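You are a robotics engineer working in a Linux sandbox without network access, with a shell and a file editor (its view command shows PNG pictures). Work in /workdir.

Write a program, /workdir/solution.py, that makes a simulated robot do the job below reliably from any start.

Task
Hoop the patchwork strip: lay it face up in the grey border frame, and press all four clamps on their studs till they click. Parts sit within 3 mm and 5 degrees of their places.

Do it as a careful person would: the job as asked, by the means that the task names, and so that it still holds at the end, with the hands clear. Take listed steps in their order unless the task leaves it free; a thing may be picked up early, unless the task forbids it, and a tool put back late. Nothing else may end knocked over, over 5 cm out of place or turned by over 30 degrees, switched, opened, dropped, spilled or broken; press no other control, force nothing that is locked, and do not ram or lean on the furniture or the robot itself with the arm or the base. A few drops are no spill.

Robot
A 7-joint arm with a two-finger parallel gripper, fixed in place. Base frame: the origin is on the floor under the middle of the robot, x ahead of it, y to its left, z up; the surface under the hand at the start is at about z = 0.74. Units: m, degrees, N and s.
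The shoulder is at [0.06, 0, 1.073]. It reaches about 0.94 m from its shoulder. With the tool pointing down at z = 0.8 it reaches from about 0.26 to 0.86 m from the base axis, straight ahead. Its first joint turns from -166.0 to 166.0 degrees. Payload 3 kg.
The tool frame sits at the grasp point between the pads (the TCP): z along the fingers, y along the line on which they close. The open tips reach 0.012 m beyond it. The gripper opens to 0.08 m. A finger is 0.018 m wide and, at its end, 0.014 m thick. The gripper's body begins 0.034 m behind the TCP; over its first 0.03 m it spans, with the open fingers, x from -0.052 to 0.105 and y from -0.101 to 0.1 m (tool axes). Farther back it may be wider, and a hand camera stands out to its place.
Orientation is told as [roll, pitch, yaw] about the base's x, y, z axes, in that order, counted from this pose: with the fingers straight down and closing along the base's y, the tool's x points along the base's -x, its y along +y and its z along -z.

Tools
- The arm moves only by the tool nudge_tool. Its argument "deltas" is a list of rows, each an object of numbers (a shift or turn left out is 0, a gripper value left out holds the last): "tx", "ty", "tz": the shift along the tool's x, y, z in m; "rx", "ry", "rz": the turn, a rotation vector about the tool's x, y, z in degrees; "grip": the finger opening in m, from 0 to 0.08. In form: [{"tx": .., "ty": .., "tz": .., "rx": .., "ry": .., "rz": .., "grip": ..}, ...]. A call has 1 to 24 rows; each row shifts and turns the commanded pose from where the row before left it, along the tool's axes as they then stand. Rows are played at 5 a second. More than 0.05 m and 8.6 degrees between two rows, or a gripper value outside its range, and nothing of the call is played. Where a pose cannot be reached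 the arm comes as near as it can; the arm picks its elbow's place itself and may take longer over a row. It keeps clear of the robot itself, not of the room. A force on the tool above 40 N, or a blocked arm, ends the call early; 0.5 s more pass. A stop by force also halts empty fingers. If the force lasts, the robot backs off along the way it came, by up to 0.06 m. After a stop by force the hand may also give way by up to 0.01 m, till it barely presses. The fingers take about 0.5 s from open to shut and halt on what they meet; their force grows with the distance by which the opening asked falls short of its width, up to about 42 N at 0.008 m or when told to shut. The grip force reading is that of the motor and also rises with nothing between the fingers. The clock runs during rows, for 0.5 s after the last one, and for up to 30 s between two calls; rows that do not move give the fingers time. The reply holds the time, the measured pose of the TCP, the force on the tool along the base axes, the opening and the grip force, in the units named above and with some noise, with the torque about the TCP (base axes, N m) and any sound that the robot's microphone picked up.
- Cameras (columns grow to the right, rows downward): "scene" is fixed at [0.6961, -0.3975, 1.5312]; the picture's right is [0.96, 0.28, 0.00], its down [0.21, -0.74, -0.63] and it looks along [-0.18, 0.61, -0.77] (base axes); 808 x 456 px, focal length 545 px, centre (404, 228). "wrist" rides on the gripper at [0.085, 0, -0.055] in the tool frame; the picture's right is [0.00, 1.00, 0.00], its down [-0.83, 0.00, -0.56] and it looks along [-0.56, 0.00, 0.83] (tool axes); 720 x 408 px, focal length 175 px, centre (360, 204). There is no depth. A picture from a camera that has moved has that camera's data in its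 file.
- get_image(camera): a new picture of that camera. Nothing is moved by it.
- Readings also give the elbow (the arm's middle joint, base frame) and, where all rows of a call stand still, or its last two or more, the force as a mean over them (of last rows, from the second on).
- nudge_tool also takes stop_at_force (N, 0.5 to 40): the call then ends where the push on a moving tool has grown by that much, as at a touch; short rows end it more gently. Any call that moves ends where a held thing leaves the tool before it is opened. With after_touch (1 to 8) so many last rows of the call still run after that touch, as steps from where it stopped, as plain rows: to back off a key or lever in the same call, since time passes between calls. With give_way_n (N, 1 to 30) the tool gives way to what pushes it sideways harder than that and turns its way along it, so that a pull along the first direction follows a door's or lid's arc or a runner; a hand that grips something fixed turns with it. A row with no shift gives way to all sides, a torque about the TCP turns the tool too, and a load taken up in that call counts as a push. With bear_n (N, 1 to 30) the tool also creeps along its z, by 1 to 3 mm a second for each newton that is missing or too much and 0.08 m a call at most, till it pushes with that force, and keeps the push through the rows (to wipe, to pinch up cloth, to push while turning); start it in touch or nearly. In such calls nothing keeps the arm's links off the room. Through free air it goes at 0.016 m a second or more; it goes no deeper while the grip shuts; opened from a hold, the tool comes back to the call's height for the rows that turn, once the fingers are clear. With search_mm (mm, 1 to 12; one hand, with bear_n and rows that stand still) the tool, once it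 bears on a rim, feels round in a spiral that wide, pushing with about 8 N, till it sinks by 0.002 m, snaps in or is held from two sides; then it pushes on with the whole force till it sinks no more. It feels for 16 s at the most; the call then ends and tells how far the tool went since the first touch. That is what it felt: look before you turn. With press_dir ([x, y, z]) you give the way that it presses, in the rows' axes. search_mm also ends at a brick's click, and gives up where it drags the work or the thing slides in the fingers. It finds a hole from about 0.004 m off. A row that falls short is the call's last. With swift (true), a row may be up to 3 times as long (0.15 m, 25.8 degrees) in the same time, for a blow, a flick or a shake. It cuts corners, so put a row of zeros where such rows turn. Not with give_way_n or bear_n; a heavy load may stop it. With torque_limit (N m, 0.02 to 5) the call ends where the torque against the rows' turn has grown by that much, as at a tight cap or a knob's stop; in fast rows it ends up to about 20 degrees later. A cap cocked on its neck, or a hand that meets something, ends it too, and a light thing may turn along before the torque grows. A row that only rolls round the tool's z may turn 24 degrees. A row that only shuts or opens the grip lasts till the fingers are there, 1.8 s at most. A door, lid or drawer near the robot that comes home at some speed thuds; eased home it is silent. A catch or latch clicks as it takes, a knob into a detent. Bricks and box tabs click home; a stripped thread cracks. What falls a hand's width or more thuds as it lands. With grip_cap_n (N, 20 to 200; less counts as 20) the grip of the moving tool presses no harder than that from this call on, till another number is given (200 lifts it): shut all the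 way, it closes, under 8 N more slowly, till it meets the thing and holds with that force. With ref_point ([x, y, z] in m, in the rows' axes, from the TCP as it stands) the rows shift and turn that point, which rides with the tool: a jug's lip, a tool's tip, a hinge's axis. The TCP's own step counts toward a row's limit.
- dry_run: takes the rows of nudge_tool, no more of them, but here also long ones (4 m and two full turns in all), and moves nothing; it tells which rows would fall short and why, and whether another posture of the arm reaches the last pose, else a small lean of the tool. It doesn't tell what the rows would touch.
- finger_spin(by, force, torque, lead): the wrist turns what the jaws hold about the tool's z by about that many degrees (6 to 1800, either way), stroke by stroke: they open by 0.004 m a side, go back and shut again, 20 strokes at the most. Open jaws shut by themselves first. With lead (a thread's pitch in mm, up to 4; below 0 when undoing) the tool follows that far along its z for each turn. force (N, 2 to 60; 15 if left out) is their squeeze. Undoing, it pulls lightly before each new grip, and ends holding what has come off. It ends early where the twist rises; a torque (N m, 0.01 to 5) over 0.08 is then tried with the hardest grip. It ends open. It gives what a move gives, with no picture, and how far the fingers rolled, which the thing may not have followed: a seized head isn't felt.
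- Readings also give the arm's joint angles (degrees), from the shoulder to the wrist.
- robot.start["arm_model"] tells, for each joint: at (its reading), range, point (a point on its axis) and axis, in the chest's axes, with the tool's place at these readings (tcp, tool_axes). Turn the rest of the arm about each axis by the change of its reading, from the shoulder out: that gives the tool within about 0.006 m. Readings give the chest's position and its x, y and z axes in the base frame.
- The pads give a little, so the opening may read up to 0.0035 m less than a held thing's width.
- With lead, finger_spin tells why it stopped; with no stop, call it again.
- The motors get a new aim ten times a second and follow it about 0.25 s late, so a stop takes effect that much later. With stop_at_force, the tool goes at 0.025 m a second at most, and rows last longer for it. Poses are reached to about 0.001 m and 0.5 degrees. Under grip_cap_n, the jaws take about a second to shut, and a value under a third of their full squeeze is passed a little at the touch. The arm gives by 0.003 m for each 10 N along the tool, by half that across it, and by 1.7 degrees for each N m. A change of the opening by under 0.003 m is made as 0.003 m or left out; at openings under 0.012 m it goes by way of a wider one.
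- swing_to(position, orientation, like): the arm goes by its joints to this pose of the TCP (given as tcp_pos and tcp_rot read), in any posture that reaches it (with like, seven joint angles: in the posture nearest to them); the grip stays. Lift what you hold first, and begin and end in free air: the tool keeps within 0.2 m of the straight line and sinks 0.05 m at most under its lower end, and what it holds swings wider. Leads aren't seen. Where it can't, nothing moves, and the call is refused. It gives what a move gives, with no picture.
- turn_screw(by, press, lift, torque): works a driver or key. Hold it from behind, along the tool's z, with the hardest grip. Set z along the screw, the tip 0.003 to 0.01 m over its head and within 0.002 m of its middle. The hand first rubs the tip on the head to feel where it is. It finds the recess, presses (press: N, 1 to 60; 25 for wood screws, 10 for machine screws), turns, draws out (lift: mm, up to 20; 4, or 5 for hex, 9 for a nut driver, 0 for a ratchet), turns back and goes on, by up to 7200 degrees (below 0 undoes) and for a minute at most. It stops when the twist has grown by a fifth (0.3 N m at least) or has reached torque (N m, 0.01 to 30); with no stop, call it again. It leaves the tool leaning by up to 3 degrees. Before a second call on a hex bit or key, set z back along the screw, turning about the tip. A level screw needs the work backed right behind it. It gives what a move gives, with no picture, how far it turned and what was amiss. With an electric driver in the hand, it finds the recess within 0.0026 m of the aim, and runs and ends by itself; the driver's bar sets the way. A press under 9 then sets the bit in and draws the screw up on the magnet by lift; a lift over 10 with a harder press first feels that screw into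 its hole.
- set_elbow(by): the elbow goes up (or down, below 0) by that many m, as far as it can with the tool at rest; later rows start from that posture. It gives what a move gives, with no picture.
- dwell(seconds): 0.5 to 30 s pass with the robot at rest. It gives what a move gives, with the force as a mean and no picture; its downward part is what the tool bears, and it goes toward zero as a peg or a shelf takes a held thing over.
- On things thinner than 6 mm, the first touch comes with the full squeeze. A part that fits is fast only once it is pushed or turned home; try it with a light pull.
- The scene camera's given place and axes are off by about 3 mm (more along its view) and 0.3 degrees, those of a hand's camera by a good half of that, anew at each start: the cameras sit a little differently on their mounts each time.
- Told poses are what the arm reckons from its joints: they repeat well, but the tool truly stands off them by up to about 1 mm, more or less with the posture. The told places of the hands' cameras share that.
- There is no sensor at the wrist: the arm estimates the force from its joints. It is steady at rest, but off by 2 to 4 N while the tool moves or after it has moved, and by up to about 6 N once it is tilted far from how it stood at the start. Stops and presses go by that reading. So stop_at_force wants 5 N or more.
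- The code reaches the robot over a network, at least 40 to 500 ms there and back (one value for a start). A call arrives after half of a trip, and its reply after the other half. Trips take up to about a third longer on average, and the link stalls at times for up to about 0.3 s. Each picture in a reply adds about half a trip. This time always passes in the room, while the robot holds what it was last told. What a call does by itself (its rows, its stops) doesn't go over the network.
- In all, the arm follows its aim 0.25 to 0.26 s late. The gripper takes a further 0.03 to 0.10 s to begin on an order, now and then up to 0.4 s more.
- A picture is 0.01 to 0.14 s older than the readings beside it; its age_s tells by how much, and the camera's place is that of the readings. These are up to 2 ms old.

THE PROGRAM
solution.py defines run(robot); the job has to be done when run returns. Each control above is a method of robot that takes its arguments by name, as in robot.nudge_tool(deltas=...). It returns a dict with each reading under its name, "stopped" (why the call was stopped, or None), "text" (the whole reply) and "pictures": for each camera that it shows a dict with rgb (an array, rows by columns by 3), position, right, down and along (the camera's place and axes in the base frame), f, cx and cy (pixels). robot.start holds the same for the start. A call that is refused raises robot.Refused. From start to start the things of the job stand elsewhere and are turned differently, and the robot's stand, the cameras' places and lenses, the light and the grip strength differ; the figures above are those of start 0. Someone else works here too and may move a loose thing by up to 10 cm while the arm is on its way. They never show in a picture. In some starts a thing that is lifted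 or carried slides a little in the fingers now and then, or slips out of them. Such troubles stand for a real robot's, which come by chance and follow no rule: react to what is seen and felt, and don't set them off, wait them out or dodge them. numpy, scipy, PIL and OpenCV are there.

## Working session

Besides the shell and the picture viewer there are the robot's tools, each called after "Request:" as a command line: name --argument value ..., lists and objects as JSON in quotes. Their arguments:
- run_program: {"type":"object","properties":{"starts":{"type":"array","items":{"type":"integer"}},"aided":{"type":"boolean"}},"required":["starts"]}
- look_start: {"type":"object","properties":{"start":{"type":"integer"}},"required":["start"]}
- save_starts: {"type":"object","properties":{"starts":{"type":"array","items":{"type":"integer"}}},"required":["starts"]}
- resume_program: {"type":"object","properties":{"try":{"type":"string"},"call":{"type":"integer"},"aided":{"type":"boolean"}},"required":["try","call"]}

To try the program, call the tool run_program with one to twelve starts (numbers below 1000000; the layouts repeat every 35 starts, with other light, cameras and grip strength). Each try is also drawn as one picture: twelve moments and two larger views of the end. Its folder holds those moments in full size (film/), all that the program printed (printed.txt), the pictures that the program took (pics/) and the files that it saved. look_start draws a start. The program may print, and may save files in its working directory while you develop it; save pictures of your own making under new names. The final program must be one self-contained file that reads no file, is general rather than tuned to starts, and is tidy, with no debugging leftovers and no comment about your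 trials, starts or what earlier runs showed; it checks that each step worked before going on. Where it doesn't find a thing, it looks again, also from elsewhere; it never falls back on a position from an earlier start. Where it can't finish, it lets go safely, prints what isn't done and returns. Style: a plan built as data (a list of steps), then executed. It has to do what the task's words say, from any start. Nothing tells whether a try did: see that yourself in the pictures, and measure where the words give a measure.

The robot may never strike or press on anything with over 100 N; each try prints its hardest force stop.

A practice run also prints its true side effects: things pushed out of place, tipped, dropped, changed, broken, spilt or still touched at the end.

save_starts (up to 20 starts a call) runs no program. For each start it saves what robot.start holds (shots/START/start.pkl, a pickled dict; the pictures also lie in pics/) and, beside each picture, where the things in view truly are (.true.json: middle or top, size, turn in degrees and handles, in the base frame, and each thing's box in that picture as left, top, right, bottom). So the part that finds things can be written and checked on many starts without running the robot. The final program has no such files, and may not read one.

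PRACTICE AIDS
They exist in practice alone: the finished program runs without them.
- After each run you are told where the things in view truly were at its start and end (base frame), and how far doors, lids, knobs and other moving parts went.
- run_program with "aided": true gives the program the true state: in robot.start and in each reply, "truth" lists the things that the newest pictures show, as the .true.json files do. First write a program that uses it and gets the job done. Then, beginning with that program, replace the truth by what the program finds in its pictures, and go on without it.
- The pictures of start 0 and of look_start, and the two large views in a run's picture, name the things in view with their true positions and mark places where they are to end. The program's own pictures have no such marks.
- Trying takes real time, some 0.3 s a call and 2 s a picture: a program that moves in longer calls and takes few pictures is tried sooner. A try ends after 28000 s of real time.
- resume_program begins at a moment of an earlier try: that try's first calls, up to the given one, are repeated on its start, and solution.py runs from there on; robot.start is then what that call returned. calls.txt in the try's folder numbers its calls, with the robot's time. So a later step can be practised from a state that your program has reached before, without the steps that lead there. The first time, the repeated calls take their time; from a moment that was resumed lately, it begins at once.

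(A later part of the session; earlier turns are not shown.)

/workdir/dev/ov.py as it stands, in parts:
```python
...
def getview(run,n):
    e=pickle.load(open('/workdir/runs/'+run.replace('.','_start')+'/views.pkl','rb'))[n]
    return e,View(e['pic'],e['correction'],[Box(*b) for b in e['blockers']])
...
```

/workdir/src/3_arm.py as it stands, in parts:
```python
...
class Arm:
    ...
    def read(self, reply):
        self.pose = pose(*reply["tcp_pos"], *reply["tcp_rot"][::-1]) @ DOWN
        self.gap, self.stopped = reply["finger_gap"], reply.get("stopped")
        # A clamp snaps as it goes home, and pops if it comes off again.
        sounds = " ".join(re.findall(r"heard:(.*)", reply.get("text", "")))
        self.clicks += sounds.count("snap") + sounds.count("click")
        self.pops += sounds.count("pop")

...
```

```bash
cd /workdir; grep -n "" runs/039_start100/log.txt | sed -n 1,400p | grep -E "=====|search long|MEASURED|!!!!!|judged long.*sup 0.[6-9]|judged long.*sup 1|grasp" | cut -c1-190 | head -48; cat dev/ov.py
```

```text
1:===== find the frame
5:   pic0 search long clamp 0.83(689.0,-67.3,747.0) y-168.1 t0.0 0.82(463.6,358.2,747.0) y-169.7 t0.0 0.60(711.4,-62.6,747.0) y10.4 t0.0
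12:===== see that the frame is clear
14:   pic4 search long clamp 0.58(607.4,187.4,756.0) y-89.7 t0.0 0.50(680.5,141.0,756.0) y88.5 t0.0
15:   pic4 search long clamp 0.65(604.7,186.9,762.0) y-90.0 t0.0 0.51(677.9,172.5,762.0) y-98.3 t0.0 0.49(674.3,142.0,762.0) y-90.8 t0.0
16:   pic4 search long clamp 0.65(603.2,187.4,765.0) y90.1 t0.0 0.52(673.1,168.8,765.0) y-96.2 t0.0 0.49(670.9,142.9,765.0) y89.7 t0.0
17:   pic4 search long clamp 0.47(613.4,179.2,747.0) y-92.1 t0.0
18:   pic4 search long clamp 0.59(598.0,185.5,772.0) y90.1 t0.0 0.54(666.2,173.9,772.0) y-96.4 t0.0 0.52(665.8,149.6,772.0) y90.3 t0.0
19:   pic4 clear_frame/locate/examine/judged long clamp (596.2,192.7,773.1) y-97.3 t29.3 sup 0.63 moved [-0.2, -4.2, 4.7, 22.8, -8.0, -0.4]
20:   pic4 clear_frame/locate/examine/judged long clamp (598.7,186.3,767.5) y-89.1 t24.7 sup 0.75 moved [-0.9, -2.3, 1.1, 12.5, -2.9, -1.1]
21:   pic4 clear_frame/locate/examine/judged long clamp (598.8,186.3,767.5) y-89.1 t24.7 sup 0.75 moved [-0.7, -2.5, 1.4, 13.8, -3.1, -1.0]
22:   pic4 clear_frame/locate/examine/judged long clamp (598.4,184.5,768.3) y92.9 t25.3 sup 0.72 moved [0.1, 2.9, 0.9, -25.1, 0.7, -1.4]
24:   pic4 search long clamp on its side 0.64(544.9,165.6,760.0) y90.3 t0.0 0.62(544.7,200.7,760.0) y-90.1 t0.0 0.59(545.2,142.1,760.0) y-89.3 t0.0
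25:   pic4 search long clamp on its side 0.55(600.7,184.9,766.0) y-89.8 t0.0 0.53(545.4,142.8,766.0) y-88.3 t0.0 0.47(669.5,138.6,766.0) y-86.4 t0.0
26:   pic4 search long clamp on its side 0.55(545.1,150.5,769.0) y-88.1 t0.0 0.55(599.5,186.0,769.0) y-90.0 t0.0 0.49(664.9,151.5,769.0) y89.8 t0.0
27:   pic4 search long clamp on its side 0.66(546.5,199.5,751.0) y-90.0 t0.0 0.64(546.5,152.2,751.0) y-89.4 t0.0 0.58(546.5,224.0,751.0) y89.6 t0.0
28:   pic4 search long clamp on its side 0.55(596.2,191.9,776.0) y-90.0 t0.0 0.49(659.8,177.9,776.0) y-98.4 t0.0 0.47(663.7,213.4,776.0) y-103.5 t0.0
33:   pic4 clear_frame/locate/examine/judged long clamp on its side (547.0,154.6,756.4) y-90.5 t4.9 sup 0.71 moved [-0.2, 0.0, -3.3, -4.0, -1.1, -1.0]
34:   pic4 search long clamp on its end 0.49(547.8,137.7,809.0) y110.1 t0.0 0.48(551.5,141.3,809.0) y-44.0 t0.0
35:   pic4 search long clamp on its end 
36:   pic4 search long clamp on its end 
37:   pic4 search long clamp on its end 
38:   pic4 search long clamp on its end 
44:   grasp c6.0 room2.1 off0 z7.8 lean10 sl6 w22/34 stretch 0.447
48:   pic5 search long clamp 0.56(608.0,191.7,747.0) y-86.5 t0.0
50:   pic5 search long clamp 0.59(605.1,179.1,762.0) y92.0 t0.0
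51:   pic5 search long clamp 0.58(604.8,178.6,765.0) y-89.6 t0.0
52:   pic5 search long clamp 0.60(606.7,182.0,756.0) y-89.2 t0.0
53:   pic5 search long clamp 0.56(602.4,168.4,772.0) y-90.1 t0.0 0.46(677.1,199.8,772.0) y-90.2 t0.0
54:   pic5 search long clamp 0.55(607.5,190.7,747.0) y93.8 t0.0
60:   pic5 search long clamp on its side 0.55(601.9,179.1,766.0) y90.6 t0.0
61:   pic5 search long clamp on its side 0.56(601.2,179.3,769.0) y-89.5 t0.0 0.46(670.4,196.4,769.0) y89.7 t0.0
62:   pic5 search long clamp on its side 0.56(601.9,179.9,760.0) y-85.8 t0.0 0.48(594.5,203.1,760.0) y101.6 t0.0
63:   pic5 search long clamp on its side 0.54(600.3,172.5,776.0) y90.7 t0.0 0.47(662.9,194.9,776.0) y-88.6 t0.0
64:   pic5 search long clamp on its side 0.55(602.8,180.5,751.0) y-85.3 t0.0 0.46(596.6,210.3,751.0) y-79.0 t0.0
65:   pic5 measure/locate/examine/judged long clamp on its side (597.7,175.3,772.8) y-91.6 t14.1 sup 0.69 moved [-0.3, -3.4, -1.0, 26.9, -4.4, 2.6]
66:   pic5 measure/locate/examine/judged long clamp on its side (597.5,175.3,773.7) y-91.7 t14.8 sup 0.69 moved [2.9, -3.3, -1.8, 25.8, -4.2, 2.0]
67:   pic5 measure/locate/examine/judged long clamp on its side (596.8,174.8,779.1) y-92.3 t18.6 sup 0.68 moved [2.5, -2.0, -1.7, 9.9, -2.9, 1.1]
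68:   pic5 measure/locate/examine/judged long clamp on its side (598.6,175.4,766.6) y89.3 t9.7 sup 0.71 moved [-2.2, 4.4, -1.0, -25.4, 5.0, 0.8]
69:   pic5 measure/locate/examine/judged long clamp on its side (597.1,174.3,776.8) y-89.9 t8.0 sup 0.72 moved [4.2, -2.5, -0.3, 10.2, 9.7, 1.9]
70:   pic5 search long clamp on its end 
71:   pic5 search long clamp on its end 
72:   pic5 search long clamp on its end 
73:   pic5 search long clamp on its end 
74:   pic5 search long clamp on its end 
76:   pic5 measure/locate/examine/judged long clamp on its end (591.4,129.7,817.6) y-179.0 t9.4 sup 0.70 moved [-4.3, 1.3, 0.9, 4.7, 1.0, -15.6]
77:   pic5 measure/locate/examine/judged long clamp on its end (586.6,124.6,812.6) y-179.5 t4.5 sup 0.80 moved [-3.9, 3.5, -5.8, -0.7, 4.2, 0.0]
80:   pic5 search long clamp 0.59(605.3,178.9,762.0) y-88.3 t0.0 0.47(678.0,127.4,762.0) y-95.0 t0.0 0.46(681.0,202.3,762.0) y87.1 t0.0
exec(open('/workdir/dev/lib.py').read())
MODELS={'frame':JIG,'strip':STRIP,'long clamp':LONG,'short clamp':SHORT,'long clamp on its side':LONG.shapes[1],'short clamp on its side':SHORT.shapes[1]}
def getview(run,n):
    e=pickle.load(open('/workdir/runs/'+run.replace('.','_start')+'/views.pkl','rb'))[n]
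    return e,View(e['pic'],e['correction'],[Box(*b) for b in e['blockers']])
if __name__=='__main__':
    ims=[]
    for a in sys.argv[1:]:
        q=a.split(':'); e,v=getview(q[0],int(q[1]))
        if len(q)>2 and q[2]=='all':
            ims.append(overlay(e['pic'],v,[(MODELS[f[0]],f[3]) for f in e['fits']],2,crop=False))
        else:
            f=e['fits'][int(q[2]) if len(q)>2 else 0]; ims.append(overlay(e['pic'],v,[(MODELS[f[0]],f[3])],8))
    montage(ims,*((2,800) if 'all' in sys.argv[1] else (4,420)))
```

```bash
cd /workdir; sed -i "s/^MODELS=.*/MODELS={'frame':JIG,'strip':STRIP,**{m.name:m for m in LONG.shapes+SHORT.shapes}}/" dev/ov.py; cat > dev/t11.py <<'E'
exec(open('/workdir/dev/ov.py').read().split("if __name__")[0])
e,v=getview('039.100',4)
a=e['pic']['rgb'][...,::-1].copy(); b=cv2.cvtColor((v.layers['orange']*255).astype(np.uint8),cv2.COLOR_GRAY2BGR)
cv2.imwrite('/workdir/dev/a.png',np.hstack([a,b]))
E
python dev/t11.py
```

```text
(no output)
```

View /workdir/dev/a.png

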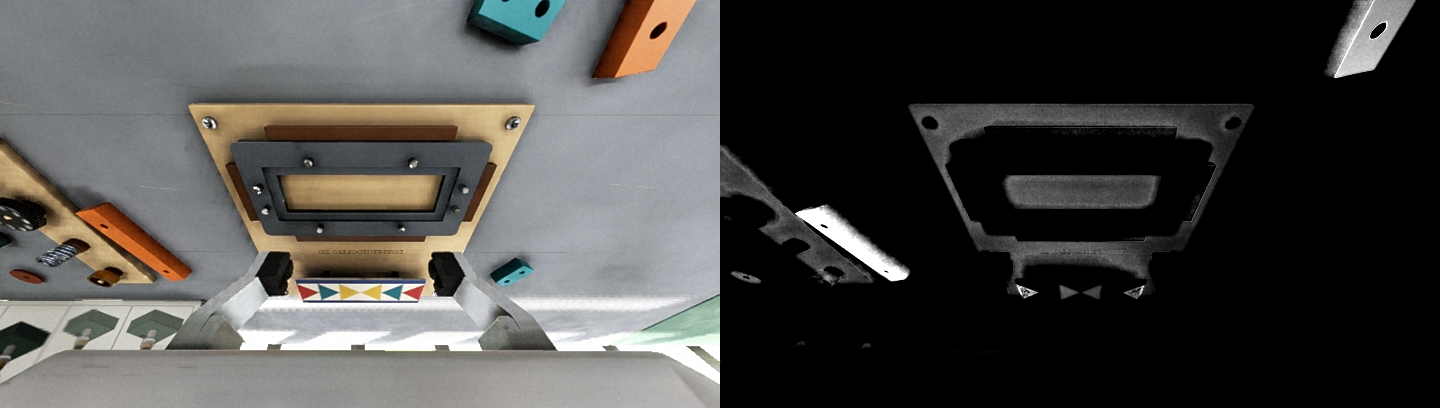

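```bash
cd /workdir; cat src/1_geometry.py src/2_vision.py
```

```text
"""Hoop a patchwork strip: lay it in the border frame and snap the four clamps on.

The scene camera shows roughly where things are.  The hand camera then measures each part
before it is taken, and again in the fingers together with the frame before it is put down.
Poses are 4 x 4 matrices in the base frame; a part's x runs along it and its z points up.
The jig's origin is the middle of the frame's top, with y toward the strip's rest.
"""
import contextlib
import functools
import itertools
import re
from collections import Counter, namedtuple

import cv2
import numpy as np
from scipy.spatial.transform import Rotation

MM = 0.001
UP = np.array([0.0, 0.0, 1.0])


# ---------------------------------------------------------------------------- geometry

def pose(x=0.0, y=0.0, z=0.0, yaw=0.0, pitch=0.0, roll=0.0):
    out = np.eye(4)
    out[:3, :3] = Rotation.from_euler("xyz", [roll, pitch, yaw], degrees=True).as_matrix()
    out[:3, 3] = x, y, z
    return out


def twists(steps):
    """Poses from rows of (shift, rotation vector in degrees)."""
    steps = np.atleast_2d(steps)
    out = np.tile(np.eye(4), (len(steps), 1, 1))
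    out[:, :3, :3] = Rotation.from_rotvec(steps[:, 3:], degrees=True).as_matrix()
    out[:, :3, 3] = steps[:, :3]
    return out


def step_between(a, b):
    """The shift and rotation vector that lead from pose a to pose b, in a's axes."""
    step = np.linalg.inv(a) @ b
    return np.r_[step[:3, 3], Rotation.from_matrix(step[:3, :3]).as_rotvec(degrees=True)]


def placed(poses, points):
    return points @ np.swapaxes(poses[..., :3, :3], -1, -2) + poses[..., None, :3, 3]


def shifted(start, by):
    out = start.copy()
    out[..., :3, 3] += by
    return out


def at_height(start, z):
    return shifted(start, UP * (z - start[2, 3]))


def yaw_of(part):
    return np.degrees(np.arctan2(part[1, 0], part[0, 0]))


def level(part):
    return pose(*part[:3, 3], yaw_of(part))


def tilt_of(part):
    return np.degrees(np.arccos(min(1.0, abs(part[2, 2]))))


def apart(a, b):
    return np.linalg.norm(a[..., :2, 3] - b[..., :2, 3], axis=-1)


def dot(a, b):
    return (a * b).sum(-1)


def unit(vectors):
    return vectors / np.linalg.norm(vectors, axis=-1, keepdims=True)


def grid(*axes):
    return np.array(list(itertools.product(*axes)), float)


class Box(namedtuple("Box", "pose half")):
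    @classmethod
    def spanning(cls, xs, ys, zs):
        ends = np.array([xs, ys, zs]) * MM
        return cls(pose(*ends.mean(1)), np.abs(ends[:, 1] - ends[:, 0]) / 2)

    def moved(self, by):
        return Box(by @ self.pose, self.half)

    def corners(self):
        return placed(self.pose, grid(*[(-1, 1)] * 3) * self.half)

    def top(self):
        return self.corners()[:, 2].max()

    def bottom(self):
        return self.corners()[:, 2].min()

    def edge_points(self, spacing, faces=2):
        """Points on the box's edges, or with faces=1 all over its surface."""
        cube = grid(*[np.linspace(-1, 1, int(2 * h / spacing) + 2) for h in self.half])
        return placed(self.pose, cube[(np.abs(cube) == 1).sum(1) >= faces] * self.half)

    def distance(self, points):
        """Signed distance of points from the box."""
        beyond = np.abs((points - self.pose[:3, 3]) @ self.pose[:3, :3]) - self.half
        return np.linalg.norm(np.maximum(beyond, 0), axis=-1) + np.minimum(beyond.max(-1), 0)

    def covers(self, points, margin=0.0):
        """Whether points lie over or under the box."""
        beyond = np.abs((points - self.pose[:3, 3]) @ self.pose[:3, :3]) - self.half
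        return (beyond[..., :2] < margin).all(-1)


def clearance(points, boxes):
    return min(box.distance(points).min() for box in boxes)


def ramp(value, low, high):
    return np.clip((value - low) / (high - low), 0, 1)


# ---------------------------------------------------------------------------- the workplace

TABLE_Z = 0.740
FRAME_Z = TABLE_Z + 18 * MM
STUD_HEIGHT = 8 * MM

BENCH = Box.spanning((-550, 420), (-370, 410), (-60, -18))
BOARD = Box.spanning((-124, 124), (-71, 184), (-18, -9))
FRAME = Box.spanning((-100, 100), (-48, 48), (-9, 0))
RECESS = Box.spanning((-81, 81), (-28, 28), (-9, -3))
STOPS = [Box.spanning((-70, 70), (49 * s, 58 * s), (-9, -2)) for s in (1, -1)] + [
    Box.spanning((101 * s, 110 * s), (-30, 30), (-9, -2)) for s in (1, -1)]
STUDS = [Box.spanning((x - 3, x + 3), (y - 3, y + 3), (0, 8))
         for x, y in np.r_[grid((-40, 40), (-34.5, 34.5)), grid((-87, 87), (-11, 11))]]
RESTS = [Box.spanning((37 * s, 47 * s), (120, 160), (-9, 7)) for s in (1, -1)]
STRIP_REST = pose(0, 140 * MM, 8.5 * MM)
FLOORS = [FRAME_Z + box.top() for box in (BENCH, BOARD, RECESS, FRAME, RESTS[0])]
# The neighbouring job's parts and its leaning instruction card, and the railing behind the bench.
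KEEP_OUT = [Box.spanning((297, 365), (-70, 160), (-18, 20)),
            Box.spanning((430, 700), (-80, 170), (-18, 90)),
            Box.spanning((0, 450), (0, 250), (0, 370)).moved(pose(0.255, 0.207, -0.018, roll=-23)),
            Box.spanning((255, 700), (207, 420), (-18, 0)),
            Box.spanning((-900, 900), (410, 600), (-18, 500))]


class Ground:
    """A map of the heights that loose parts can lie on; each box replaces what was there before it."""
    size = 3000

    def __init__(self, boxes):
        self.heights = np.full((self.size, self.size), TABLE_Z, np.float32)
        for box in boxes:
            cv2.fillConvexPoly(self.heights, cv2.convexHull(self.cells(box.corners())), box.top())

    def cells(self, points):
        return np.clip(np.round(points[..., :2] / MM) + self.size / 2, 0, self.size - 1).astype(np.int32)

    def doubt(self, model, poses):
        """How much it speaks against poses that the part would be sunk into something, or float."""
        points = placed(poses, model.underside)
        x, y = np.moveaxis(self.cells(points), -1, 0)
        sunk = (self.heights[y, x] - points[..., 2]).max(-1)
        return 0.4 * ramp(sunk, 1.5 * MM, 8 * MM) + 0.25 * ramp(-sunk, 1.5 * MM, 10 * MM)


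FINGERTIP = 12 * MM
PALM = Box.spanning((-52, 40), (-101, 101), (-130, -34))
HAND_BULK = [PALM, Box.spanning((40, 72), (-30, 30), (-100, -33)), Box.spanning((72, 107), (-30, 30), (-100, -50)),
             Box.spanning((-90, 90), (-90, 90), (-300, -110))]


def fingers(gap):
    """Both fingers at an opening, in the tool's frame: tips, flaring middles and roots."""
    inner = gap / MM / 2
    return [Box.spanning((-9, 9), (s * inner, s * (inner + thick)), zs) for s in (1, -1)
            for thick, zs in ((14.5, (-5, 12)), (21, (-13, -5)), (27, (-34, -13)))]


@functools.lru_cache(maxsize=None)
def hand_points(gap):
    return np.vstack([box.edge_points(5 * MM, faces=1 if box.pose[2, 3] > 0 else 2) for box in fingers(gap)]
                     + [box.edge_points(20 * MM) for box in HAND_BULK])


# ---------------------------------------------------------------------------- how things look

WHITE, BLUE, RED = (0.92, 0.90, 0.84), (0.17, 0.24, 0.48), (0.70, 0.21, 0.19)
TEAL, YELLOW = (0.17, 0.43, 0.47), (0.86, 0.73, 0.27)
WOOD, BROWN, DARK_GREY, GREY = (0.84, 0.73, 0.53), (0.36, 0.22, 0.14), (0.31, 0.32, 0.34), (0.55,) * 3


def opponent(rgb):
    """Colours as brightness and two stressed colour differences."""
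    mix = np.array([[0.3, 1.5, 0], [0.3, -1.5, 1.2], [0.3, 0, -1.2]], np.float32)
    return np.asarray(rgb, np.float32) @ mix


def line(start, end, face=UP, other_face=-UP, spacing=2.5 * MM):
    """Edge samples as (point, direction, normals of the two faces that meet there)."""
    start, end = np.array(start), np.array(end)
    length = np.linalg.norm(end - start)
    count = max(2, round(length / spacing))
    return [(start + (end - start) * (i + 0.5) / count, (end - start) / length, face, other_face)
            for i in range(count)]


def circle(x, y, z, radius):
    turns = np.linspace(0, 2 * np.pi, 20, endpoint=False)
    return [((x + radius * c, y + radius * s, z), (-s, c, 0), UP, 0 * UP)
            for c, s in zip(np.cos(turns), np.sin(turns))]


def box_lines(box):
    samples, axes = [], np.eye(3)
    for along, (s, t) in itertools.product(range(3), grid((-1, 1), (-1, 1))):
        a, b = s * axes[along - 1], t * axes[along - 2]
        middle, half = box.pose[:3, 3] + (a + b) * box.half, axes[along] * (box.half - MM)
        samples += line(middle - half, middle + half, a, b)
    return samples


def underside(box):
    points = Box(box.pose, box.half - (3 * MM, 3 * MM, 0)).edge_points(5 * MM, faces=1)
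    return points[points[:, 2] == points[:, 2].min()]


class Model:
    """A thing's looks: spots with the colour that they should show, and edges.

    It is sought where the picture's key layer responds, and found where the likeness passes the threshold.
    """
    layer, faintest = "colour", 0.004

    def paint(self, eyes):
        return self.colours[None]

    def outline(self, eye):
        """Printed lines and the edges that bound the thing, seen from a place in its own frame."""
        points, directions, face, other_face = np.swapaxes(self.edges, 0, 1)
        shown = (((eye - points) * face).sum(1) > 0) != (((eye - points) * other_face).sum(1) > 0)
        return points[shown], directions[shown]


class Jig(Model):
    key, threshold = "wood", 0.6

    def __init__(self):
        spots = np.r_[grid(np.linspace(-140, 140, 15), np.linspace(-87, 203, 15), [-18]),
                      grid(np.linspace(-105, 105, 15), np.linspace(-54, 54, 9), [-18])] * MM
        colours = np.tile(GREY, (len(spots), 1))
        window = Box.spanning((-72, 72), (-20, 20), (-10, -9))
        for box, colour in [(BOARD, WOOD), *[(s, BROWN) for s in STOPS], (FRAME, DARK_GREY), (window, WOOD)]:
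            inside = (np.abs(spots - box.pose[:3, 3]) <= box.half)[:, :2].all(1)
            spots[inside, 2], colours[inside] = box.pose[2, 3] + box.half[2], colour
        bare = (np.abs(spots - STRIP_REST[:3, 3])[:, :2] > (0.095, 0.04)).any(1)
        self.spots, self.colours = spots[bare], opponent(colours[bare])
        self.key_spots = spots[bare & (colours == WOOD).all(1)]
        # Only beside its corners does the frame stand out against the wood.
        edges = np.array(box_lines(FRAME))
        x, y = np.abs(edges[:, 0, :2].T) / MM
        studs = [e for stud in STUDS for e in circle(*stud.pose[:2, 3], 7 * MM, 3 * MM)[::2]]
        self.edges = np.r_[edges[((x > 73) & (x < 95)) | ((y > 32) & (y < 43))], studs]


# How a part is taken: the fingertips' heights over its underside (the best first), the hand's most lean, the grip
# asked for, how far from its middle it may be held to be seated, and how far it then goes down past the studs.
Handling = namedtuple("Handling", "tip_heights lean opening force off_centre descent")


class Strip(Model):
    name, count, key, threshold = "strip", 1, "yellow", 0.7
    box = Box.spanning((-80, 80), (-27.5, 27.5), (-1.5, 1.5))
    handling = Handling(tip_heights=(-1.5 * MM,), lean=20, opening=0.052, force=20, off_centre=20 * MM,
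                        descent=11 * MM)

    def __init__(self):
        self.shapes, self.turn, self.underside = (self,), pose(), underside(self.box)
        length, _, top = self.box.half
        patch, border = length / 3, 19.8 * MM
        self.spots = grid(np.linspace(-0.077, 0.077, 30), np.linspace(-0.024, 0.024, 9), [top])
        x, y = np.abs(self.spots[:, :2].T)
        colours = np.array([YELLOW, TEAL, RED])[(x // patch).astype(int)]
        colours[y > border * (x % patch) / patch] = WHITE
        colours[y > border] = BLUE
        self.colours, self.key_spots = opponent(colours), self.spots[(colours == YELLOW).all(1)]
        edges = []
        for side in (border, -border):
            edges += line((-length, side, top), (length, side, top))
            for end, n in grid((patch, -patch), range(3)):
                edges += line((end * n, 0, top), (end * (n + 1), side, top))[1:-1]
                if n < 2:
                    edges += line((end * (n + 1), 0, top), (end * (n + 1), side, top))[1:-1]
        self.edges = np.array(edges)


class Clamp(Model):
    """A clamp in one of its shapes; the turn leads from lying flat to that."""
    count, threshold, faintest = 2, 0.66, 0.015

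    @classmethod
    def in_all_shapes(cls, name, **sizes):
        ways = ("", pose()), (" on its side", pose(roll=90)), (" on its end", pose(pitch=-90))
        shapes = tuple(cls(name + words, turn, **sizes) for words, turn in ways)
        for shape in shapes:
            shape.shapes = shapes
        return shapes[0]

    def __init__(self, name, turn, layer, length, hole):
        self.name, self.turn, self.layer, self.key = name, turn, layer, layer
        half = np.abs(turn[:3, :3] @ (length, 22 * MM, 14 * MM)) / 2
        self.box, height = Box(np.eye(4), half), 2 * half[2]
        tip_heights = (height - 12 * MM,) if half[2] > half[0] else (3 * MM, 0.5 * MM, height - 5.5 * MM)
        self.handling = Handling(tip_heights, lean=40, opening=0, force=60, off_centre=4 * MM + length / 10,
                                 descent=STUD_HEIGHT)
        self.key_spots = grid(np.linspace(-0.9, 0.9, 9), (-0.6, 0, 0.6), [1]) * half
        rims = [Box(np.eye(4), half + (grow, grow, 0)).edge_points(0.012) for grow in (-1.5 * MM, 2 * MM, 5 * MM)]
        self.spots = np.vstack([self.key_spots, *rims])
        holes = np.array([edge for x in (hole, -hole) for edge in circle(x, 0, 7 * MM, 3.5 * MM)])
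        self.edges = np.r_[box_lines(self.box), np.r_[holes, holes * (1, -1, -1)] @ turn[:3, :3].T]
        # The top is lighter than the sides, so its edges show like printed lines.
        self.edges[self.edges[:, 0, 2] > half[2] - 0.1 * MM, 2:] = UP, -UP
        self.underside = underside(self.box)
        if tilt_of(turn) == 0:
            x, y = self.underside[:, :2].T
            self.underside = self.underside[np.hypot(np.abs(x) - hole, y) > 6 * MM]

    def paint(self, eyes):
        """1 where the line of sight through a spot meets the clamp's top, less on its sides, else 0."""
        rays = self.spots - eyes[:, None]
        with np.errstate(divide="ignore", invalid="ignore"):
            a, b = [(s * self.box.half - eyes[:, None]) / rays for s in (-1, 1)]
        entry = np.minimum(a, b)
        met = entry.max(-1) <= np.maximum(a, b).min(-1)
        return (met * np.where(entry.argmax(-1) == 2, 1, 0.6))[..., None].astype(np.float32)


JIG, STRIP = Jig(), Strip()
LONG = Clamp.in_all_shapes("long clamp", layer="orange", length=120 * MM, hole=40 * MM)
SHORT = Clamp.in_all_shapes("short clamp", layer="teal", length=42 * MM, hole=11 * MM)


class Part(namedtuple("Part", "model pose")):
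    @property
    def kind(self):
        return self.model.shapes[0]

    @property
    def box(self):
        return self.model.box.moved(self.pose)

    @property
    def touch_spot(self):
        """The middle of the top, but a little downhill on a slope: fingertips touch it with their uphill edge."""
        normal = self.pose[:3, 2]
        downhill = normal * (1, 1, 0) / max(0.1, np.hypot(*normal[:2]))
        return shifted(self.pose, self.model.box.half[2] * normal + 9 * MM * downhill)

    def as_shape(self, shape):
        """The same thing in the same place, told in another shape's axes."""
        return Part(shape, self.pose @ self.model.turn @ np.linalg.inv(shape.turn))

    def uprightest(self):
        return min(map(self.as_shape, self.model.shapes), key=lambda part: tilt_of(part.pose))

    def resting(self, shape):
        """A guess at the thing after a fall: level in that shape, on or beside the jig."""
        return Part(shape, at_height(level(self.pose), FRAME_Z + shape.box.half[2] - self.kind.box.half[2]))

    def is_same(self, other):
        return self.kind is other.kind and self.box.covers(other.pose[:3, 3], 9 * MM)


# ---------------------------------------------------------------------------- pictures

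Fit = namedtuple("Fit", "pose support")
# How far a fit may leave its prior: shifts and turns in the thing's own axes.
LYING_FLAT = (2 * MM, 2 * MM, 0.4 * MM, 0.3, 0.3, 2)
LYING_ANY_WAY = (2 * MM, 2 * MM, 2 * MM, 4, 4, 2)
AS_PUT_DOWN = (4 * MM, 4 * MM, 0.4 * MM, 0.3, 0.3, 4)
IN_ITS_STOPS = (1.5 * MM, 1.5 * MM, 0.4 * MM, 0.15, 0.15, 0.7)


def strongest(fits):
    return max(fits, key=lambda fit: fit.support)


class View:
    """One picture with its camera; whatever lies behind the blocking boxes is left out."""

    def __init__(self, picture, correction=0.0, blockers=()):
        self.axes = np.column_stack([picture[k] for k in ("right", "down", "along")])
        self.eye = np.asarray(picture["position"], float) + correction
        self.focal, self.centre = picture["f"], np.array([picture["cx"], picture["cy"]]) - 0.5
        self.random = np.random.default_rng(0)
        self.layers = self.colour_layers(np.asarray(picture["rgb"], np.float32) / 255)
        self.clear = np.ones(self.layers["orange"].shape, np.uint8)
        for box in blockers:
            self.block(box)

    @staticmethod
    def colour_layers(rgb):
        high, low = rgb.max(2), rgb.min(2)
        greys = rgb[(high - low < 0.2 * high) & (high > 0.25) & (high < 0.9)]
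        if len(greys):
            cast = np.median(greys / greys.mean(1, keepdims=True), axis=0)
            rgb = rgb / cast
        r, g, b = np.moveaxis(rgb, 2, 0)
        warm, golden = (r - g) / (r + g + 0.02), (g - b) / (g + b + 0.02)
        cool = g - r - 0.5 * np.abs(g - b)
        return {"colour": opponent(rgb),
                "light": opponent(rgb ** 2.2),
                "soft": cv2.GaussianBlur(opponent(np.sqrt(rgb + 0.02)), None, 1.0),
                "orange": ramp(warm, 0.04, 0.24) * ramp(r, 0.3, 0.55) * ramp(golden, 0.03, 0.12),
                "teal": np.maximum(ramp(cool / (g + r + 0.05), 0.04, 0.3), ramp(cool, 0.03, 0.12)),
                "yellow": ramp(golden, 0.2, 0.4) * ramp(-warm, -0.16, -0.1) * ramp(r, 0.3, 0.5),
                "wood": ramp(golden, 0.04, 0.12) * ramp(-warm, -0.16, -0.1) * ramp(warm, -0.01, 0.02)}

    def block(self, box):
        points = Box(box.pose, box.half + 1.5 * MM).edge_points(0.005)
        points = points[(points - self.eye) @ self.axes[:, 2] > 5 * MM]
        if len(points) > 2:
            cv2.fillConvexPoly(self.clear, cv2.convexHull(self.pixels(points).astype(np.int32)), 0)

    def pixels(self, points):
        seen = (points - self.eye) @ self.axes
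        return self.centre + self.focal * seen[..., :2] / np.maximum(seen[..., 2:], 1e-3)

    def sample(self, layer, pixels):
        values = cv2.remap(self.layers[layer], pixels.astype(np.float32), None, cv2.INTER_LINEAR)
        return values.reshape(*pixels.shape[:2], -1)

    def shows(self, pixels):
        return cv2.remap(self.clear, pixels.astype(np.float32), None, cv2.INTER_NEAREST) > 0

    def likeness(self, model, poses):
        """For each pose, how well the picture correlates with the model's paint."""
        scores = []
        for batch in np.array_split(poses, len(poses) // 500 + 1):
            pixels = self.pixels(placed(batch, model.spots))
            weight = self.shows(pixels)[..., None].astype(np.float32)
            count = weight.sum(1, keepdims=True) + 1e-3
            eyes = np.einsum("nji,nj->ni", batch[:, :3, :3], self.eye - batch[:, :3, 3])
            got, want = [weight * (v - (weight * v).sum(1, keepdims=True) / count)
                         for v in (self.sample(model.layer, pixels), model.paint(eyes))]
            count = count.ravel()
            spread = ((got ** 2).sum((1, 2)) + model.faintest * count) * (want ** 2).sum((1, 2))
            scores.append((got * want).sum((1, 2)) / np.sqrt(spread + 1e-6)
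                          * np.minimum(1, count / (0.7 * len(model.spots))))
        return np.concatenate(scores)

    def crispness(self, model, poses):
        """For each pose, how much of the model's outline lies on edges in the picture."""
        points, directions = model.outline(placed(np.linalg.inv(poses[0]), self.eye[None])[0])
        pixels, normals = self.projected_edges(poses, points, directions)
        change = self.sample("soft", pixels + 1.5 * normals) - self.sample("soft", pixels - 1.5 * normals)
        change = np.linalg.norm(change, axis=-1)
        shown = self.shows(pixels)
        return (shown * change / (change + 0.1)).sum(1) / (shown.sum(1) + 10)

    def climb(self, judge, model, starts, spread, depth=0.0, rounds=12, tries=40):
        """Improve poses by ever smaller random steps, in their own axes and along the line of sight."""
        best = np.array(starts)
        for scale in np.geomspace(1, 0.06, rounds):
            noise = self.random.normal(size=(len(best), tries, 7)) * scale
            noise[:, 0] = 0
            trials = best[:, None] @ twists(noise[..., :6].reshape(-1, 6) * spread).reshape(-1, tries, 4, 4)
            sight = self.eye - trials[..., :3, 3]
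            trials = shifted(trials, sight / sight[..., 2:] * noise[..., 6:] * depth)
            scores = judge(model, trials.reshape(-1, 4, 4)).reshape(-1, tries)
            best = trials[np.arange(len(best)), scores.argmax(1)]
        order = np.argsort(-scores.max(1))
        return best[order], scores.max(1)[order]

    def search(self, model, height, allowed, hints=(), seeds=2500, keep=10):
        """Level poses at a height that look like the model, with their scores, the best first."""
        rows, columns = np.nonzero((self.layers[model.key] > 0.3) & (self.clear > 0))
        rays = np.c_[(np.c_[columns, rows] - self.centre) / self.focal, np.ones(len(rows))] @ self.axes.T
        rays = rays[rays[:, 2] < -0.2 * np.linalg.norm(rays, axis=1)]
        points = self.eye + rays * (height + model.key_spots[0, 2] - self.eye[2]) / rays[:, 2:]
        points = points[allowed(points)]
        if not len(points):
            return []
        # Thin them to an even grid, so that near things get no more seeds than far ones.
        points = points[np.unique(np.round(points[:, :2] / (3 * MM)), axis=0, return_index=True)[1]]
        poses = twists(np.c_[np.zeros((seeds, 5)), self.random.uniform(-180, 180, seeds)])
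        anchors = np.einsum("nij,nj->ni", poses[:, :3, :3], self.random.choice(model.key_spots, seeds))
        poses[:, :3, 3] = self.random.choice(points, seeds) - anchors
        size = np.abs(model.spots[:, 0]).max()
        starts = []
        for candidate in poses[np.argsort(-self.likeness(model, poses))[:seeds // 8]]:
            if len(starts) < keep and all(apart(candidate, s) > size / 3 for s in starts):
                starts.append(candidate)
        found, spread = [], (size / 6, size / 8, 0, 0, 0, 14)
        for candidate, score in zip(*self.climb(self.likeness, model, [*hints, *starts], spread)):
            if allowed(candidate[None, :3, 3])[0] and all(apart(candidate, f) > size / 3 for f, _ in found):
                found.append((candidate, score))
        return found

    def examine(self, model, expected, allowed, ground):
        """The best exact fit of a part seen from close by: lying flat on one of the floors, or else any way."""
        def likely(model, poses):
            return self.likeness(model, poses) - ground.doubt(model, poses)

        def judged(start, spread):
            at, support = self.fit(model, start, spread)
            support = min(support, self.likeness(model, at[None])[0] + 0.15) - ground.doubt(model, at)
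            return Fit(at, allowed(at[None, :3, 3])[0] * support)

        fits, starts = [Fit(None, 0.0)], []
        for floor in sorted(FLOORS, key=lambda floor: abs(floor - expected.box.bottom())):
            hint = at_height(level(expected.pose), floor + model.box.half[2])
            for start, score in self.search(model, hint[2, 3], allowed, [hint])[:2]:
                starts.append(start)
                if score > model.threshold and ground.doubt(model, start) < 0.04:
                    fits.append(judged(start, LYING_FLAT))
            if strongest(fits).support > 0.85:
                return strongest(fits)
        if starts:
            starts, _ = self.climb(likely, model, starts * 3, (3 * MM, 3 * MM, 0, 6, 6, 3), 6 * MM, rounds=20)
        return strongest(fits + [judged(start, LYING_ANY_WAY) for start in starts[:5]])

    def locate(self, expected, allowed, ground):
        """The part that is expected about there, in the shape that fits best; or None."""
        found, needed = None, 0.68
        for model in sorted(expected.model.shapes, key=lambda shape: shape is not expected.model):
            if needed < 0.9:
                fit = self.examine(model, expected, allowed, ground)
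                if fit.support > needed:
                    found, needed = Part(model, fit.pose), fit.support
        return found

    def projected_edges(self, poses, points, directions):
        pixels = self.pixels(placed(poses, points))
        tangents = self.pixels(placed(poses, points + 1e-4 * directions)) - pixels
        return pixels, tangents[..., ::-1] * (1, -1) / (np.linalg.norm(tangents, axis=-1, keepdims=True) + 1e-12)

    def edge_pixels(self, model, at, reach):
        """For the model's edges in view: points, normals in the picture, the edge found, its strength."""
        points, directions = model.outline(placed(np.linalg.inv(at), self.eye[None])[0])
        pixels, normals = self.projected_edges(at, points, directions)
        tangents = normals[:, ::-1] * (-1, 1)
        offsets = np.arange(-reach - 0.5, reach + 0.51, 0.25)
        across = pixels[:, None] + normals[:, None] * offsets[:, None]
        change, sharp = [np.linalg.norm(sum(s * self.sample(layer, across + (0.7 * s * normals + t * tangents)[:, None])
                                            for s in (-1, 1) for t in (-0.8, 0, 0.8)), axis=-1) / 3
                         for layer in ("colour", "light")]
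        peak = (change * np.exp(-0.5 * (offsets / reach) ** 2)).argmax(1)
        near = np.abs(np.arange(len(offsets)) - peak[:, None]) <= 4
        # In the shade a smaller change makes an edge.
        brightness = self.sample("colour", pixels[:, None])[:, 0, 0]
        strength = (change * near).max(1) / np.sqrt(np.minimum(1, 2 * brightness + 0.04))
        # A blurred edge lies truly only in linear light.
        hump = np.maximum(sharp - 0.6 * (sharp * near).max(1, keepdims=True), 0) * near + 1e-9 * near
        found = pixels + normals * ((hump * offsets).sum(1) / hump.sum(1))[:, None]
        shown = self.shows(across).all(1)
        return points[shown], normals[shown], found[shown], strength[shown]

    def fit(self, model, prior, spread):
        """Snap the model's edges to the picture's; the pose may leave the prior by about the spread."""
        at = self.climb(self.crispness, model, [prior] * 6, spread)[0][0]
        stiffness = np.diag(1 / np.square(spread))
        nudges = twists(np.diag([1e-5] * 3 + [1e-2] * 3))
        for reach in (3, 2, 2):
            points, normals, found, strength = self.edge_pixels(model, at, reach)
            if len(points) < 12:
                return Fit(prior, 0.0)
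            for _ in range(3):
                pixels = self.pixels(placed(at, points))
                miss = ((found - pixels) * normals).sum(1)
                slopes = ((self.pixels(placed(at @ nudges, points)) - pixels) * normals).sum(2).T
                slopes /= [1e-5] * 3 + [1e-2] * 3
                weight = 2 * ramp(strength, 0.03, 0.25) / (1 + (4 * miss / reach) ** 2)
                pull = stiffness @ step_between(prior, at)
                normal = slopes.T * weight @ slopes + stiffness
                at = at @ twists(np.linalg.solve(normal, slopes.T * weight @ miss - pull))[0]
        return Fit(at, np.mean((np.abs(miss) < 0.8) & (strength > 0.05)))
```

```bash
cd /workdir; cat src/3_arm.py src/4_grasps.py
```

```text
# ---------------------------------------------------------------------------- the arm

DOWN = np.diag([-1.0, 1.0, -1.0, 1.0])
UPPER_ARM, FOREARM, FOREARM_CRANK, WRIST_BEHIND, WRIST_ASIDE = 0.327, 0.393, np.radians(12), 0.207, 0.088
FAST, SLOW, CREEP = 40 * MM, 5 * MM, 1.4 * MM    # the length of a row
POSE_SLACK = np.array([0.7 * MM] * 3 + [0.4] * 3)
# The distance from shoulder to wrist, the hand's roll, and how much steeper than the forearm the hand points down.
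Posture = namedtuple("Posture", "stretch roll bend")
LIMITS = np.array([Posture(0.33, -105, 3), Posture(0.711, 195, 180)])               # for work
EASY_LIMITS = np.array([Posture(0.41, -95, 13), Posture(0.67, 185, 180)])           # with some to spare
PASSING_LIMITS = np.array([Posture(0.326, -110, 2.5), Posture(0.713, 200, 180)])    # on the way


class Trouble(Exception):
    """Something did not go as it should."""


class Arm:
    """Moves by poses.  Rows count from the commanded pose, so that is kept as the aim."""

    def __init__(self, robot):
        self.robot, self.clicks, self.pops, self.stuck = robot, 0, 0, False
        self.shoulder = np.add(robot.start["chest position"], robot.start["arm_model"]["point"][0])
        self.read(robot.start)
        self.aim = self.pose

    def read(self, reply):
        self.pose = pose(*reply["tcp_pos"], *reply["tcp_rot"][::-1]) @ DOWN
        self.gap, self.stopped = reply["finger_gap"], reply.get("stopped")
        # A clamp snaps as it goes home, and pops if it comes off again.
        sounds = " ".join(re.findall(r"heard:(.*)", reply.get("text", "")))
        self.clicks += sounds.count("snap") + sounds.count("click")
        self.pops += sounds.count("pop")

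    def picture(self, camera):
        return self.robot.get_image(camera=camera)["pictures"][camera]

    def play(self, rows, **options):
        self.read(self.robot.nudge_tool(deltas=rows, **options))
        if self.stopped:
            self.aim = self.pose

    def posture(self, poses):
        axis, ahead = poses[..., :3, 2], -poses[..., :3, 0]
        flange = poses[..., :3, 3] - WRIST_BEHIND * axis - self.shoulder
        wrist = flange - WRIST_ASIDE * unit(flange - dot(flange, axis)[..., None] * axis)
        stretch, heading = np.linalg.norm(wrist, axis=-1), unit(wrist * (1, 1, 0))
        corner = np.arccos(np.clip((FOREARM ** 2 + stretch ** 2 - UPPER_ARM ** 2) / (2 * FOREARM * stretch), -1, 1))
        slope = np.arcsin(wrist[..., 2] / stretch) - corner - FOREARM_CRANK
        forearm = np.cos(slope)[..., None] * heading + np.sin(slope)[..., None] * UP
        roll = np.degrees(np.arctan2(dot(np.cross(ahead, forearm), axis), dot(forearm, ahead)))
        bend = np.degrees(slope - np.arctan2(axis[..., 2], dot(axis, heading)))
        return Posture(stretch, (roll + 135) % 360 - 135, bend)

    def turning(self, poses):
        """How far the hand has to roll to get to the poses."""
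        return np.abs(self.posture(poses).roll - self.posture(self.pose).roll)

    def reaches(self, poses, limits=LIMITS):
        posture = np.stack(self.posture(poses), axis=-1)
        return ((limits[0] < posture) & (posture < limits[1])).all(-1)

    def path(self, targets, pace, start=None):
        """Poses a row apart; the hand turns about the vertical, the way round that the wrist allows."""
        poses = [self.aim if start is None else start]
        for end in targets:
            begin = poses[-1]
            a, b = [complex(*(p[:2, 3] - self.shoulder[:2])) for p in (begin, end)]
            turn = self.posture(end).roll - self.posture(begin).roll + np.angle(b / a, deg=True)
            rest = step_between(begin, pose(yaw=-turn) @ end) * (0, 0, 0, 1, 1, 1)
            way = end[:3, 3] - begin[:3, 3]
            count = int(max(np.linalg.norm(way) / pace, (abs(turn) + np.linalg.norm(rest)) / 8)) + 1
            for share in np.arange(1, count + 1) / count:
                poses.append(pose(yaw=share * turn) @ begin @ twists(share * rest)[0])
                poses[-1][:3, 3] = begin[:3, 3] + share * way
        return poses[1:]

    def follow(self, poses, **options):
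        """Go through the poses and settle; tell whether the way was free."""
        while poses:
            now, poses = poses[:22], poses[22:]
            rows = [dict(zip(("tx", "ty", "tz", "rx", "ry", "rz"), step_between(a, b).tolist()))
                    for a, b in zip([self.aim] + now, now)]
            self.aim = now[-1]
            self.play(rows + ([] if poses else [{}, {}]), **options)
            if self.stopped:
                return False
        return True

    def move(self, *targets, pace=FAST):
        """Move through free air, and once more if the tool is not quite there."""
        for legs in (targets, targets[-1:]):
            if not self.follow(self.path(legs, pace)):
                raise Trouble(f"the arm was stopped: {self.stopped}")
            off = step_between(self.aim, self.pose)
            self.aim = self.aim @ twists(off - np.clip(off, -POSE_SLACK, POSE_SLACK))[0]
            if (np.abs(off) < 1.5 * POSE_SLACK).all():
                return
        if (np.abs(off) > 20 * POSE_SLACK).any():
            self.stuck = True
            raise Trouble("the arm did not get there")

    def unfold(self):
        """Swing back into the posture of the start."""
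        start, self.stuck = self.robot.start, False
        self.follow(self.path([shifted(self.aim, 0.1 * UP)], FAST))
        self.read(self.robot.swing_to(position=start["tcp_pos"], orientation=start["tcp_rot"],
                                      like=start["joint angles"]))
        self.aim = self.pose

    def rise(self, by):
        self.move(shifted(self.aim, UP * by), pace=2 * SLOW)

    def lower(self, z, force, gently=12 * MM, pace=CREEP):
        """Go straight down to a height, the last part gently; tell whether a touch ended it."""
        end = at_height(self.aim, z)
        near = at_height(end, min(z + gently, self.aim[2, 3]))
        if self.follow(self.path([near], SLOW) + self.path([end], pace, near), stop_at_force=force):
            return False
        if "force" not in self.stopped:
            raise Trouble(f"the arm was stopped: {self.stopped}")
        self.aim = at_height(end, self.pose[2, 3])
        return True

    def grip(self, opening, force=200):
        for _ in range(3):
            self.play([{"grip": float(opening)}, {}], grip_cap_n=force)
            if not self.stopped:
                return
        raise Trouble(f"the fingers were stopped: {self.stopped}")

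    def press(self, force, pace):
        """Push straight down till the force is reached; the arm then eases off by itself."""
        self.lower(self.aim[2, 3] - 30 * MM, force, gently=30 * MM, pace=pace)

    def bear(self, force, poses, **options):
        """Keep up a downward push on the way through the poses."""
        self.follow(poses, bear_n=force, press_dir=(-self.pose[2, :3]).tolist(), **options)
        self.aim = self.pose

    def slide(self, way):
        """Take along what lies under the fingertips, and let it go."""
        self.bear(7, self.path([shifted(self.aim, way)], 2 * CREEP), stop_at_force=18)
        self.rise(35 * MM)

    def feel_for_fit(self):
        """Spiral till the held part sinks onto its studs."""
        self.bear(12, [self.aim] * 4, search_mm=4)


# ---------------------------------------------------------------------------- ways to take a part

LEAST_ROOM, MOST_SLANT = 1.4 * MM, np.sin(np.radians(24))
Grasp = namedtuple("Grasp", "hold width opening cost")    # hold: the tool in the part's frame


@functools.lru_cache(maxsize=None)
def grasps(model):
    """Ways to pinch a part from above, the plainest first."""
    found, half, tip_heights = [], model.box.half, model.handling.tip_heights
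    leans = range(-model.handling.lean, model.handling.lean + 1, 10)
    for turn in (0, 180, 90, 270):
        length, width = 2 * half[:2] if turn % 180 == 0 else 2 * half[1::-1]
        if width > 0.06:
            continue
        offsets = [x * MM for x in (0, 6, -6, 14, -14, 28, -28, 42, -42, 52, -52) if abs(x) * MM < length / 2 - 6 * MM]
        for offset, lean, tip, slant, margin in itertools.product(
                offsets, leans, tip_heights, (0, 6, -6, 11, -11), (6 * MM, 3.5 * MM)):
            opening, slope = width + 2 * margin, np.sin(np.radians(abs(slant)))
            # The lowest corner of the fingertips stands that high over the part's underside.
            height = tip + (opening / 2 + 14 * MM) * slope
            if height + width / 2 * slope > 2 * half[2] - min(4 * MM, half[2]):
                continue
            height += 9 * MM * np.sin(np.radians(abs(lean)))
            hold = (pose(yaw=turn) @ pose(offset, 0, height - half[2], pitch=lean, roll=slant)
                    @ pose(z=FINGERTIP) @ DOWN)
            cost = (abs(offset) / (8 * MM) + abs(lean) / 5 + abs(slant) / 1.5 + (margin < 5 * MM)
                    + abs(tip - tip_heights[0]) / (1.5 * MM) + (turn % 180 > 0))
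            found.append(Grasp(hold, width, opening, cost))
    return sorted(found, key=lambda grasp: grasp.cost)


def end_grasp(model):
    """The leaning pinch at one end with which the hand can tip a clamp from lying to standing, and back."""
    half = model.box.half
    hold = pose(half[0] - 11 * MM, 0, 10 * MM - half[2], pitch=48) @ pose(z=FINGERTIP) @ DOWN
    return Grasp(hold, 2 * half[1], 2 * half[1] + 12 * MM, 0)


def hand_room(tools, opening, obstacles):
    """The hand's least distance from the obstacles.  It goes down by touch, so it needs no room below."""
    return clearance(placed(shifted(tools, 3 * MM * UP), hand_points(opening)), obstacles)


def best_grasp(arm, part, obstacles):
    """The reachable grasp that best combines plainness with room for the hand, and that room."""
    options = grasps(part.model)
    tools = part.pose @ np.array([grasp.hold for grasp in options])
    turning = arm.turning(tools) / 360
    best, least = (None, 0.0), np.inf
    for index in np.nonzero(arm.reaches(tools) & (np.abs(tools[:, 2, 1]) < MOST_SLANT))[0]:
        grasp = options[index]
        if grasp.cost > least:
            break
        room = hand_room(tools[index], grasp.opening, obstacles)
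        cost = grasp.cost + turning[index] + max(0, 4 - room / MM) + 25 * (room < LEAST_ROOM)
        if cost < least:
            best, least = (grasp, room), cost
    return best


def finger_room(part, obstacles):
    """The most room that the fingertips find on both sides of a part, anywhere along it."""
    half = part.model.box.half
    tips = Box(np.eye(4), np.array([9 * MM, half[1] + 18 * MM, 0])).edge_points(4 * MM)
    return max(clearance(placed(part.pose @ pose(along * half[0]), tips), obstacles)
               for along in np.linspace(-0.65, 0.65, 5))
```

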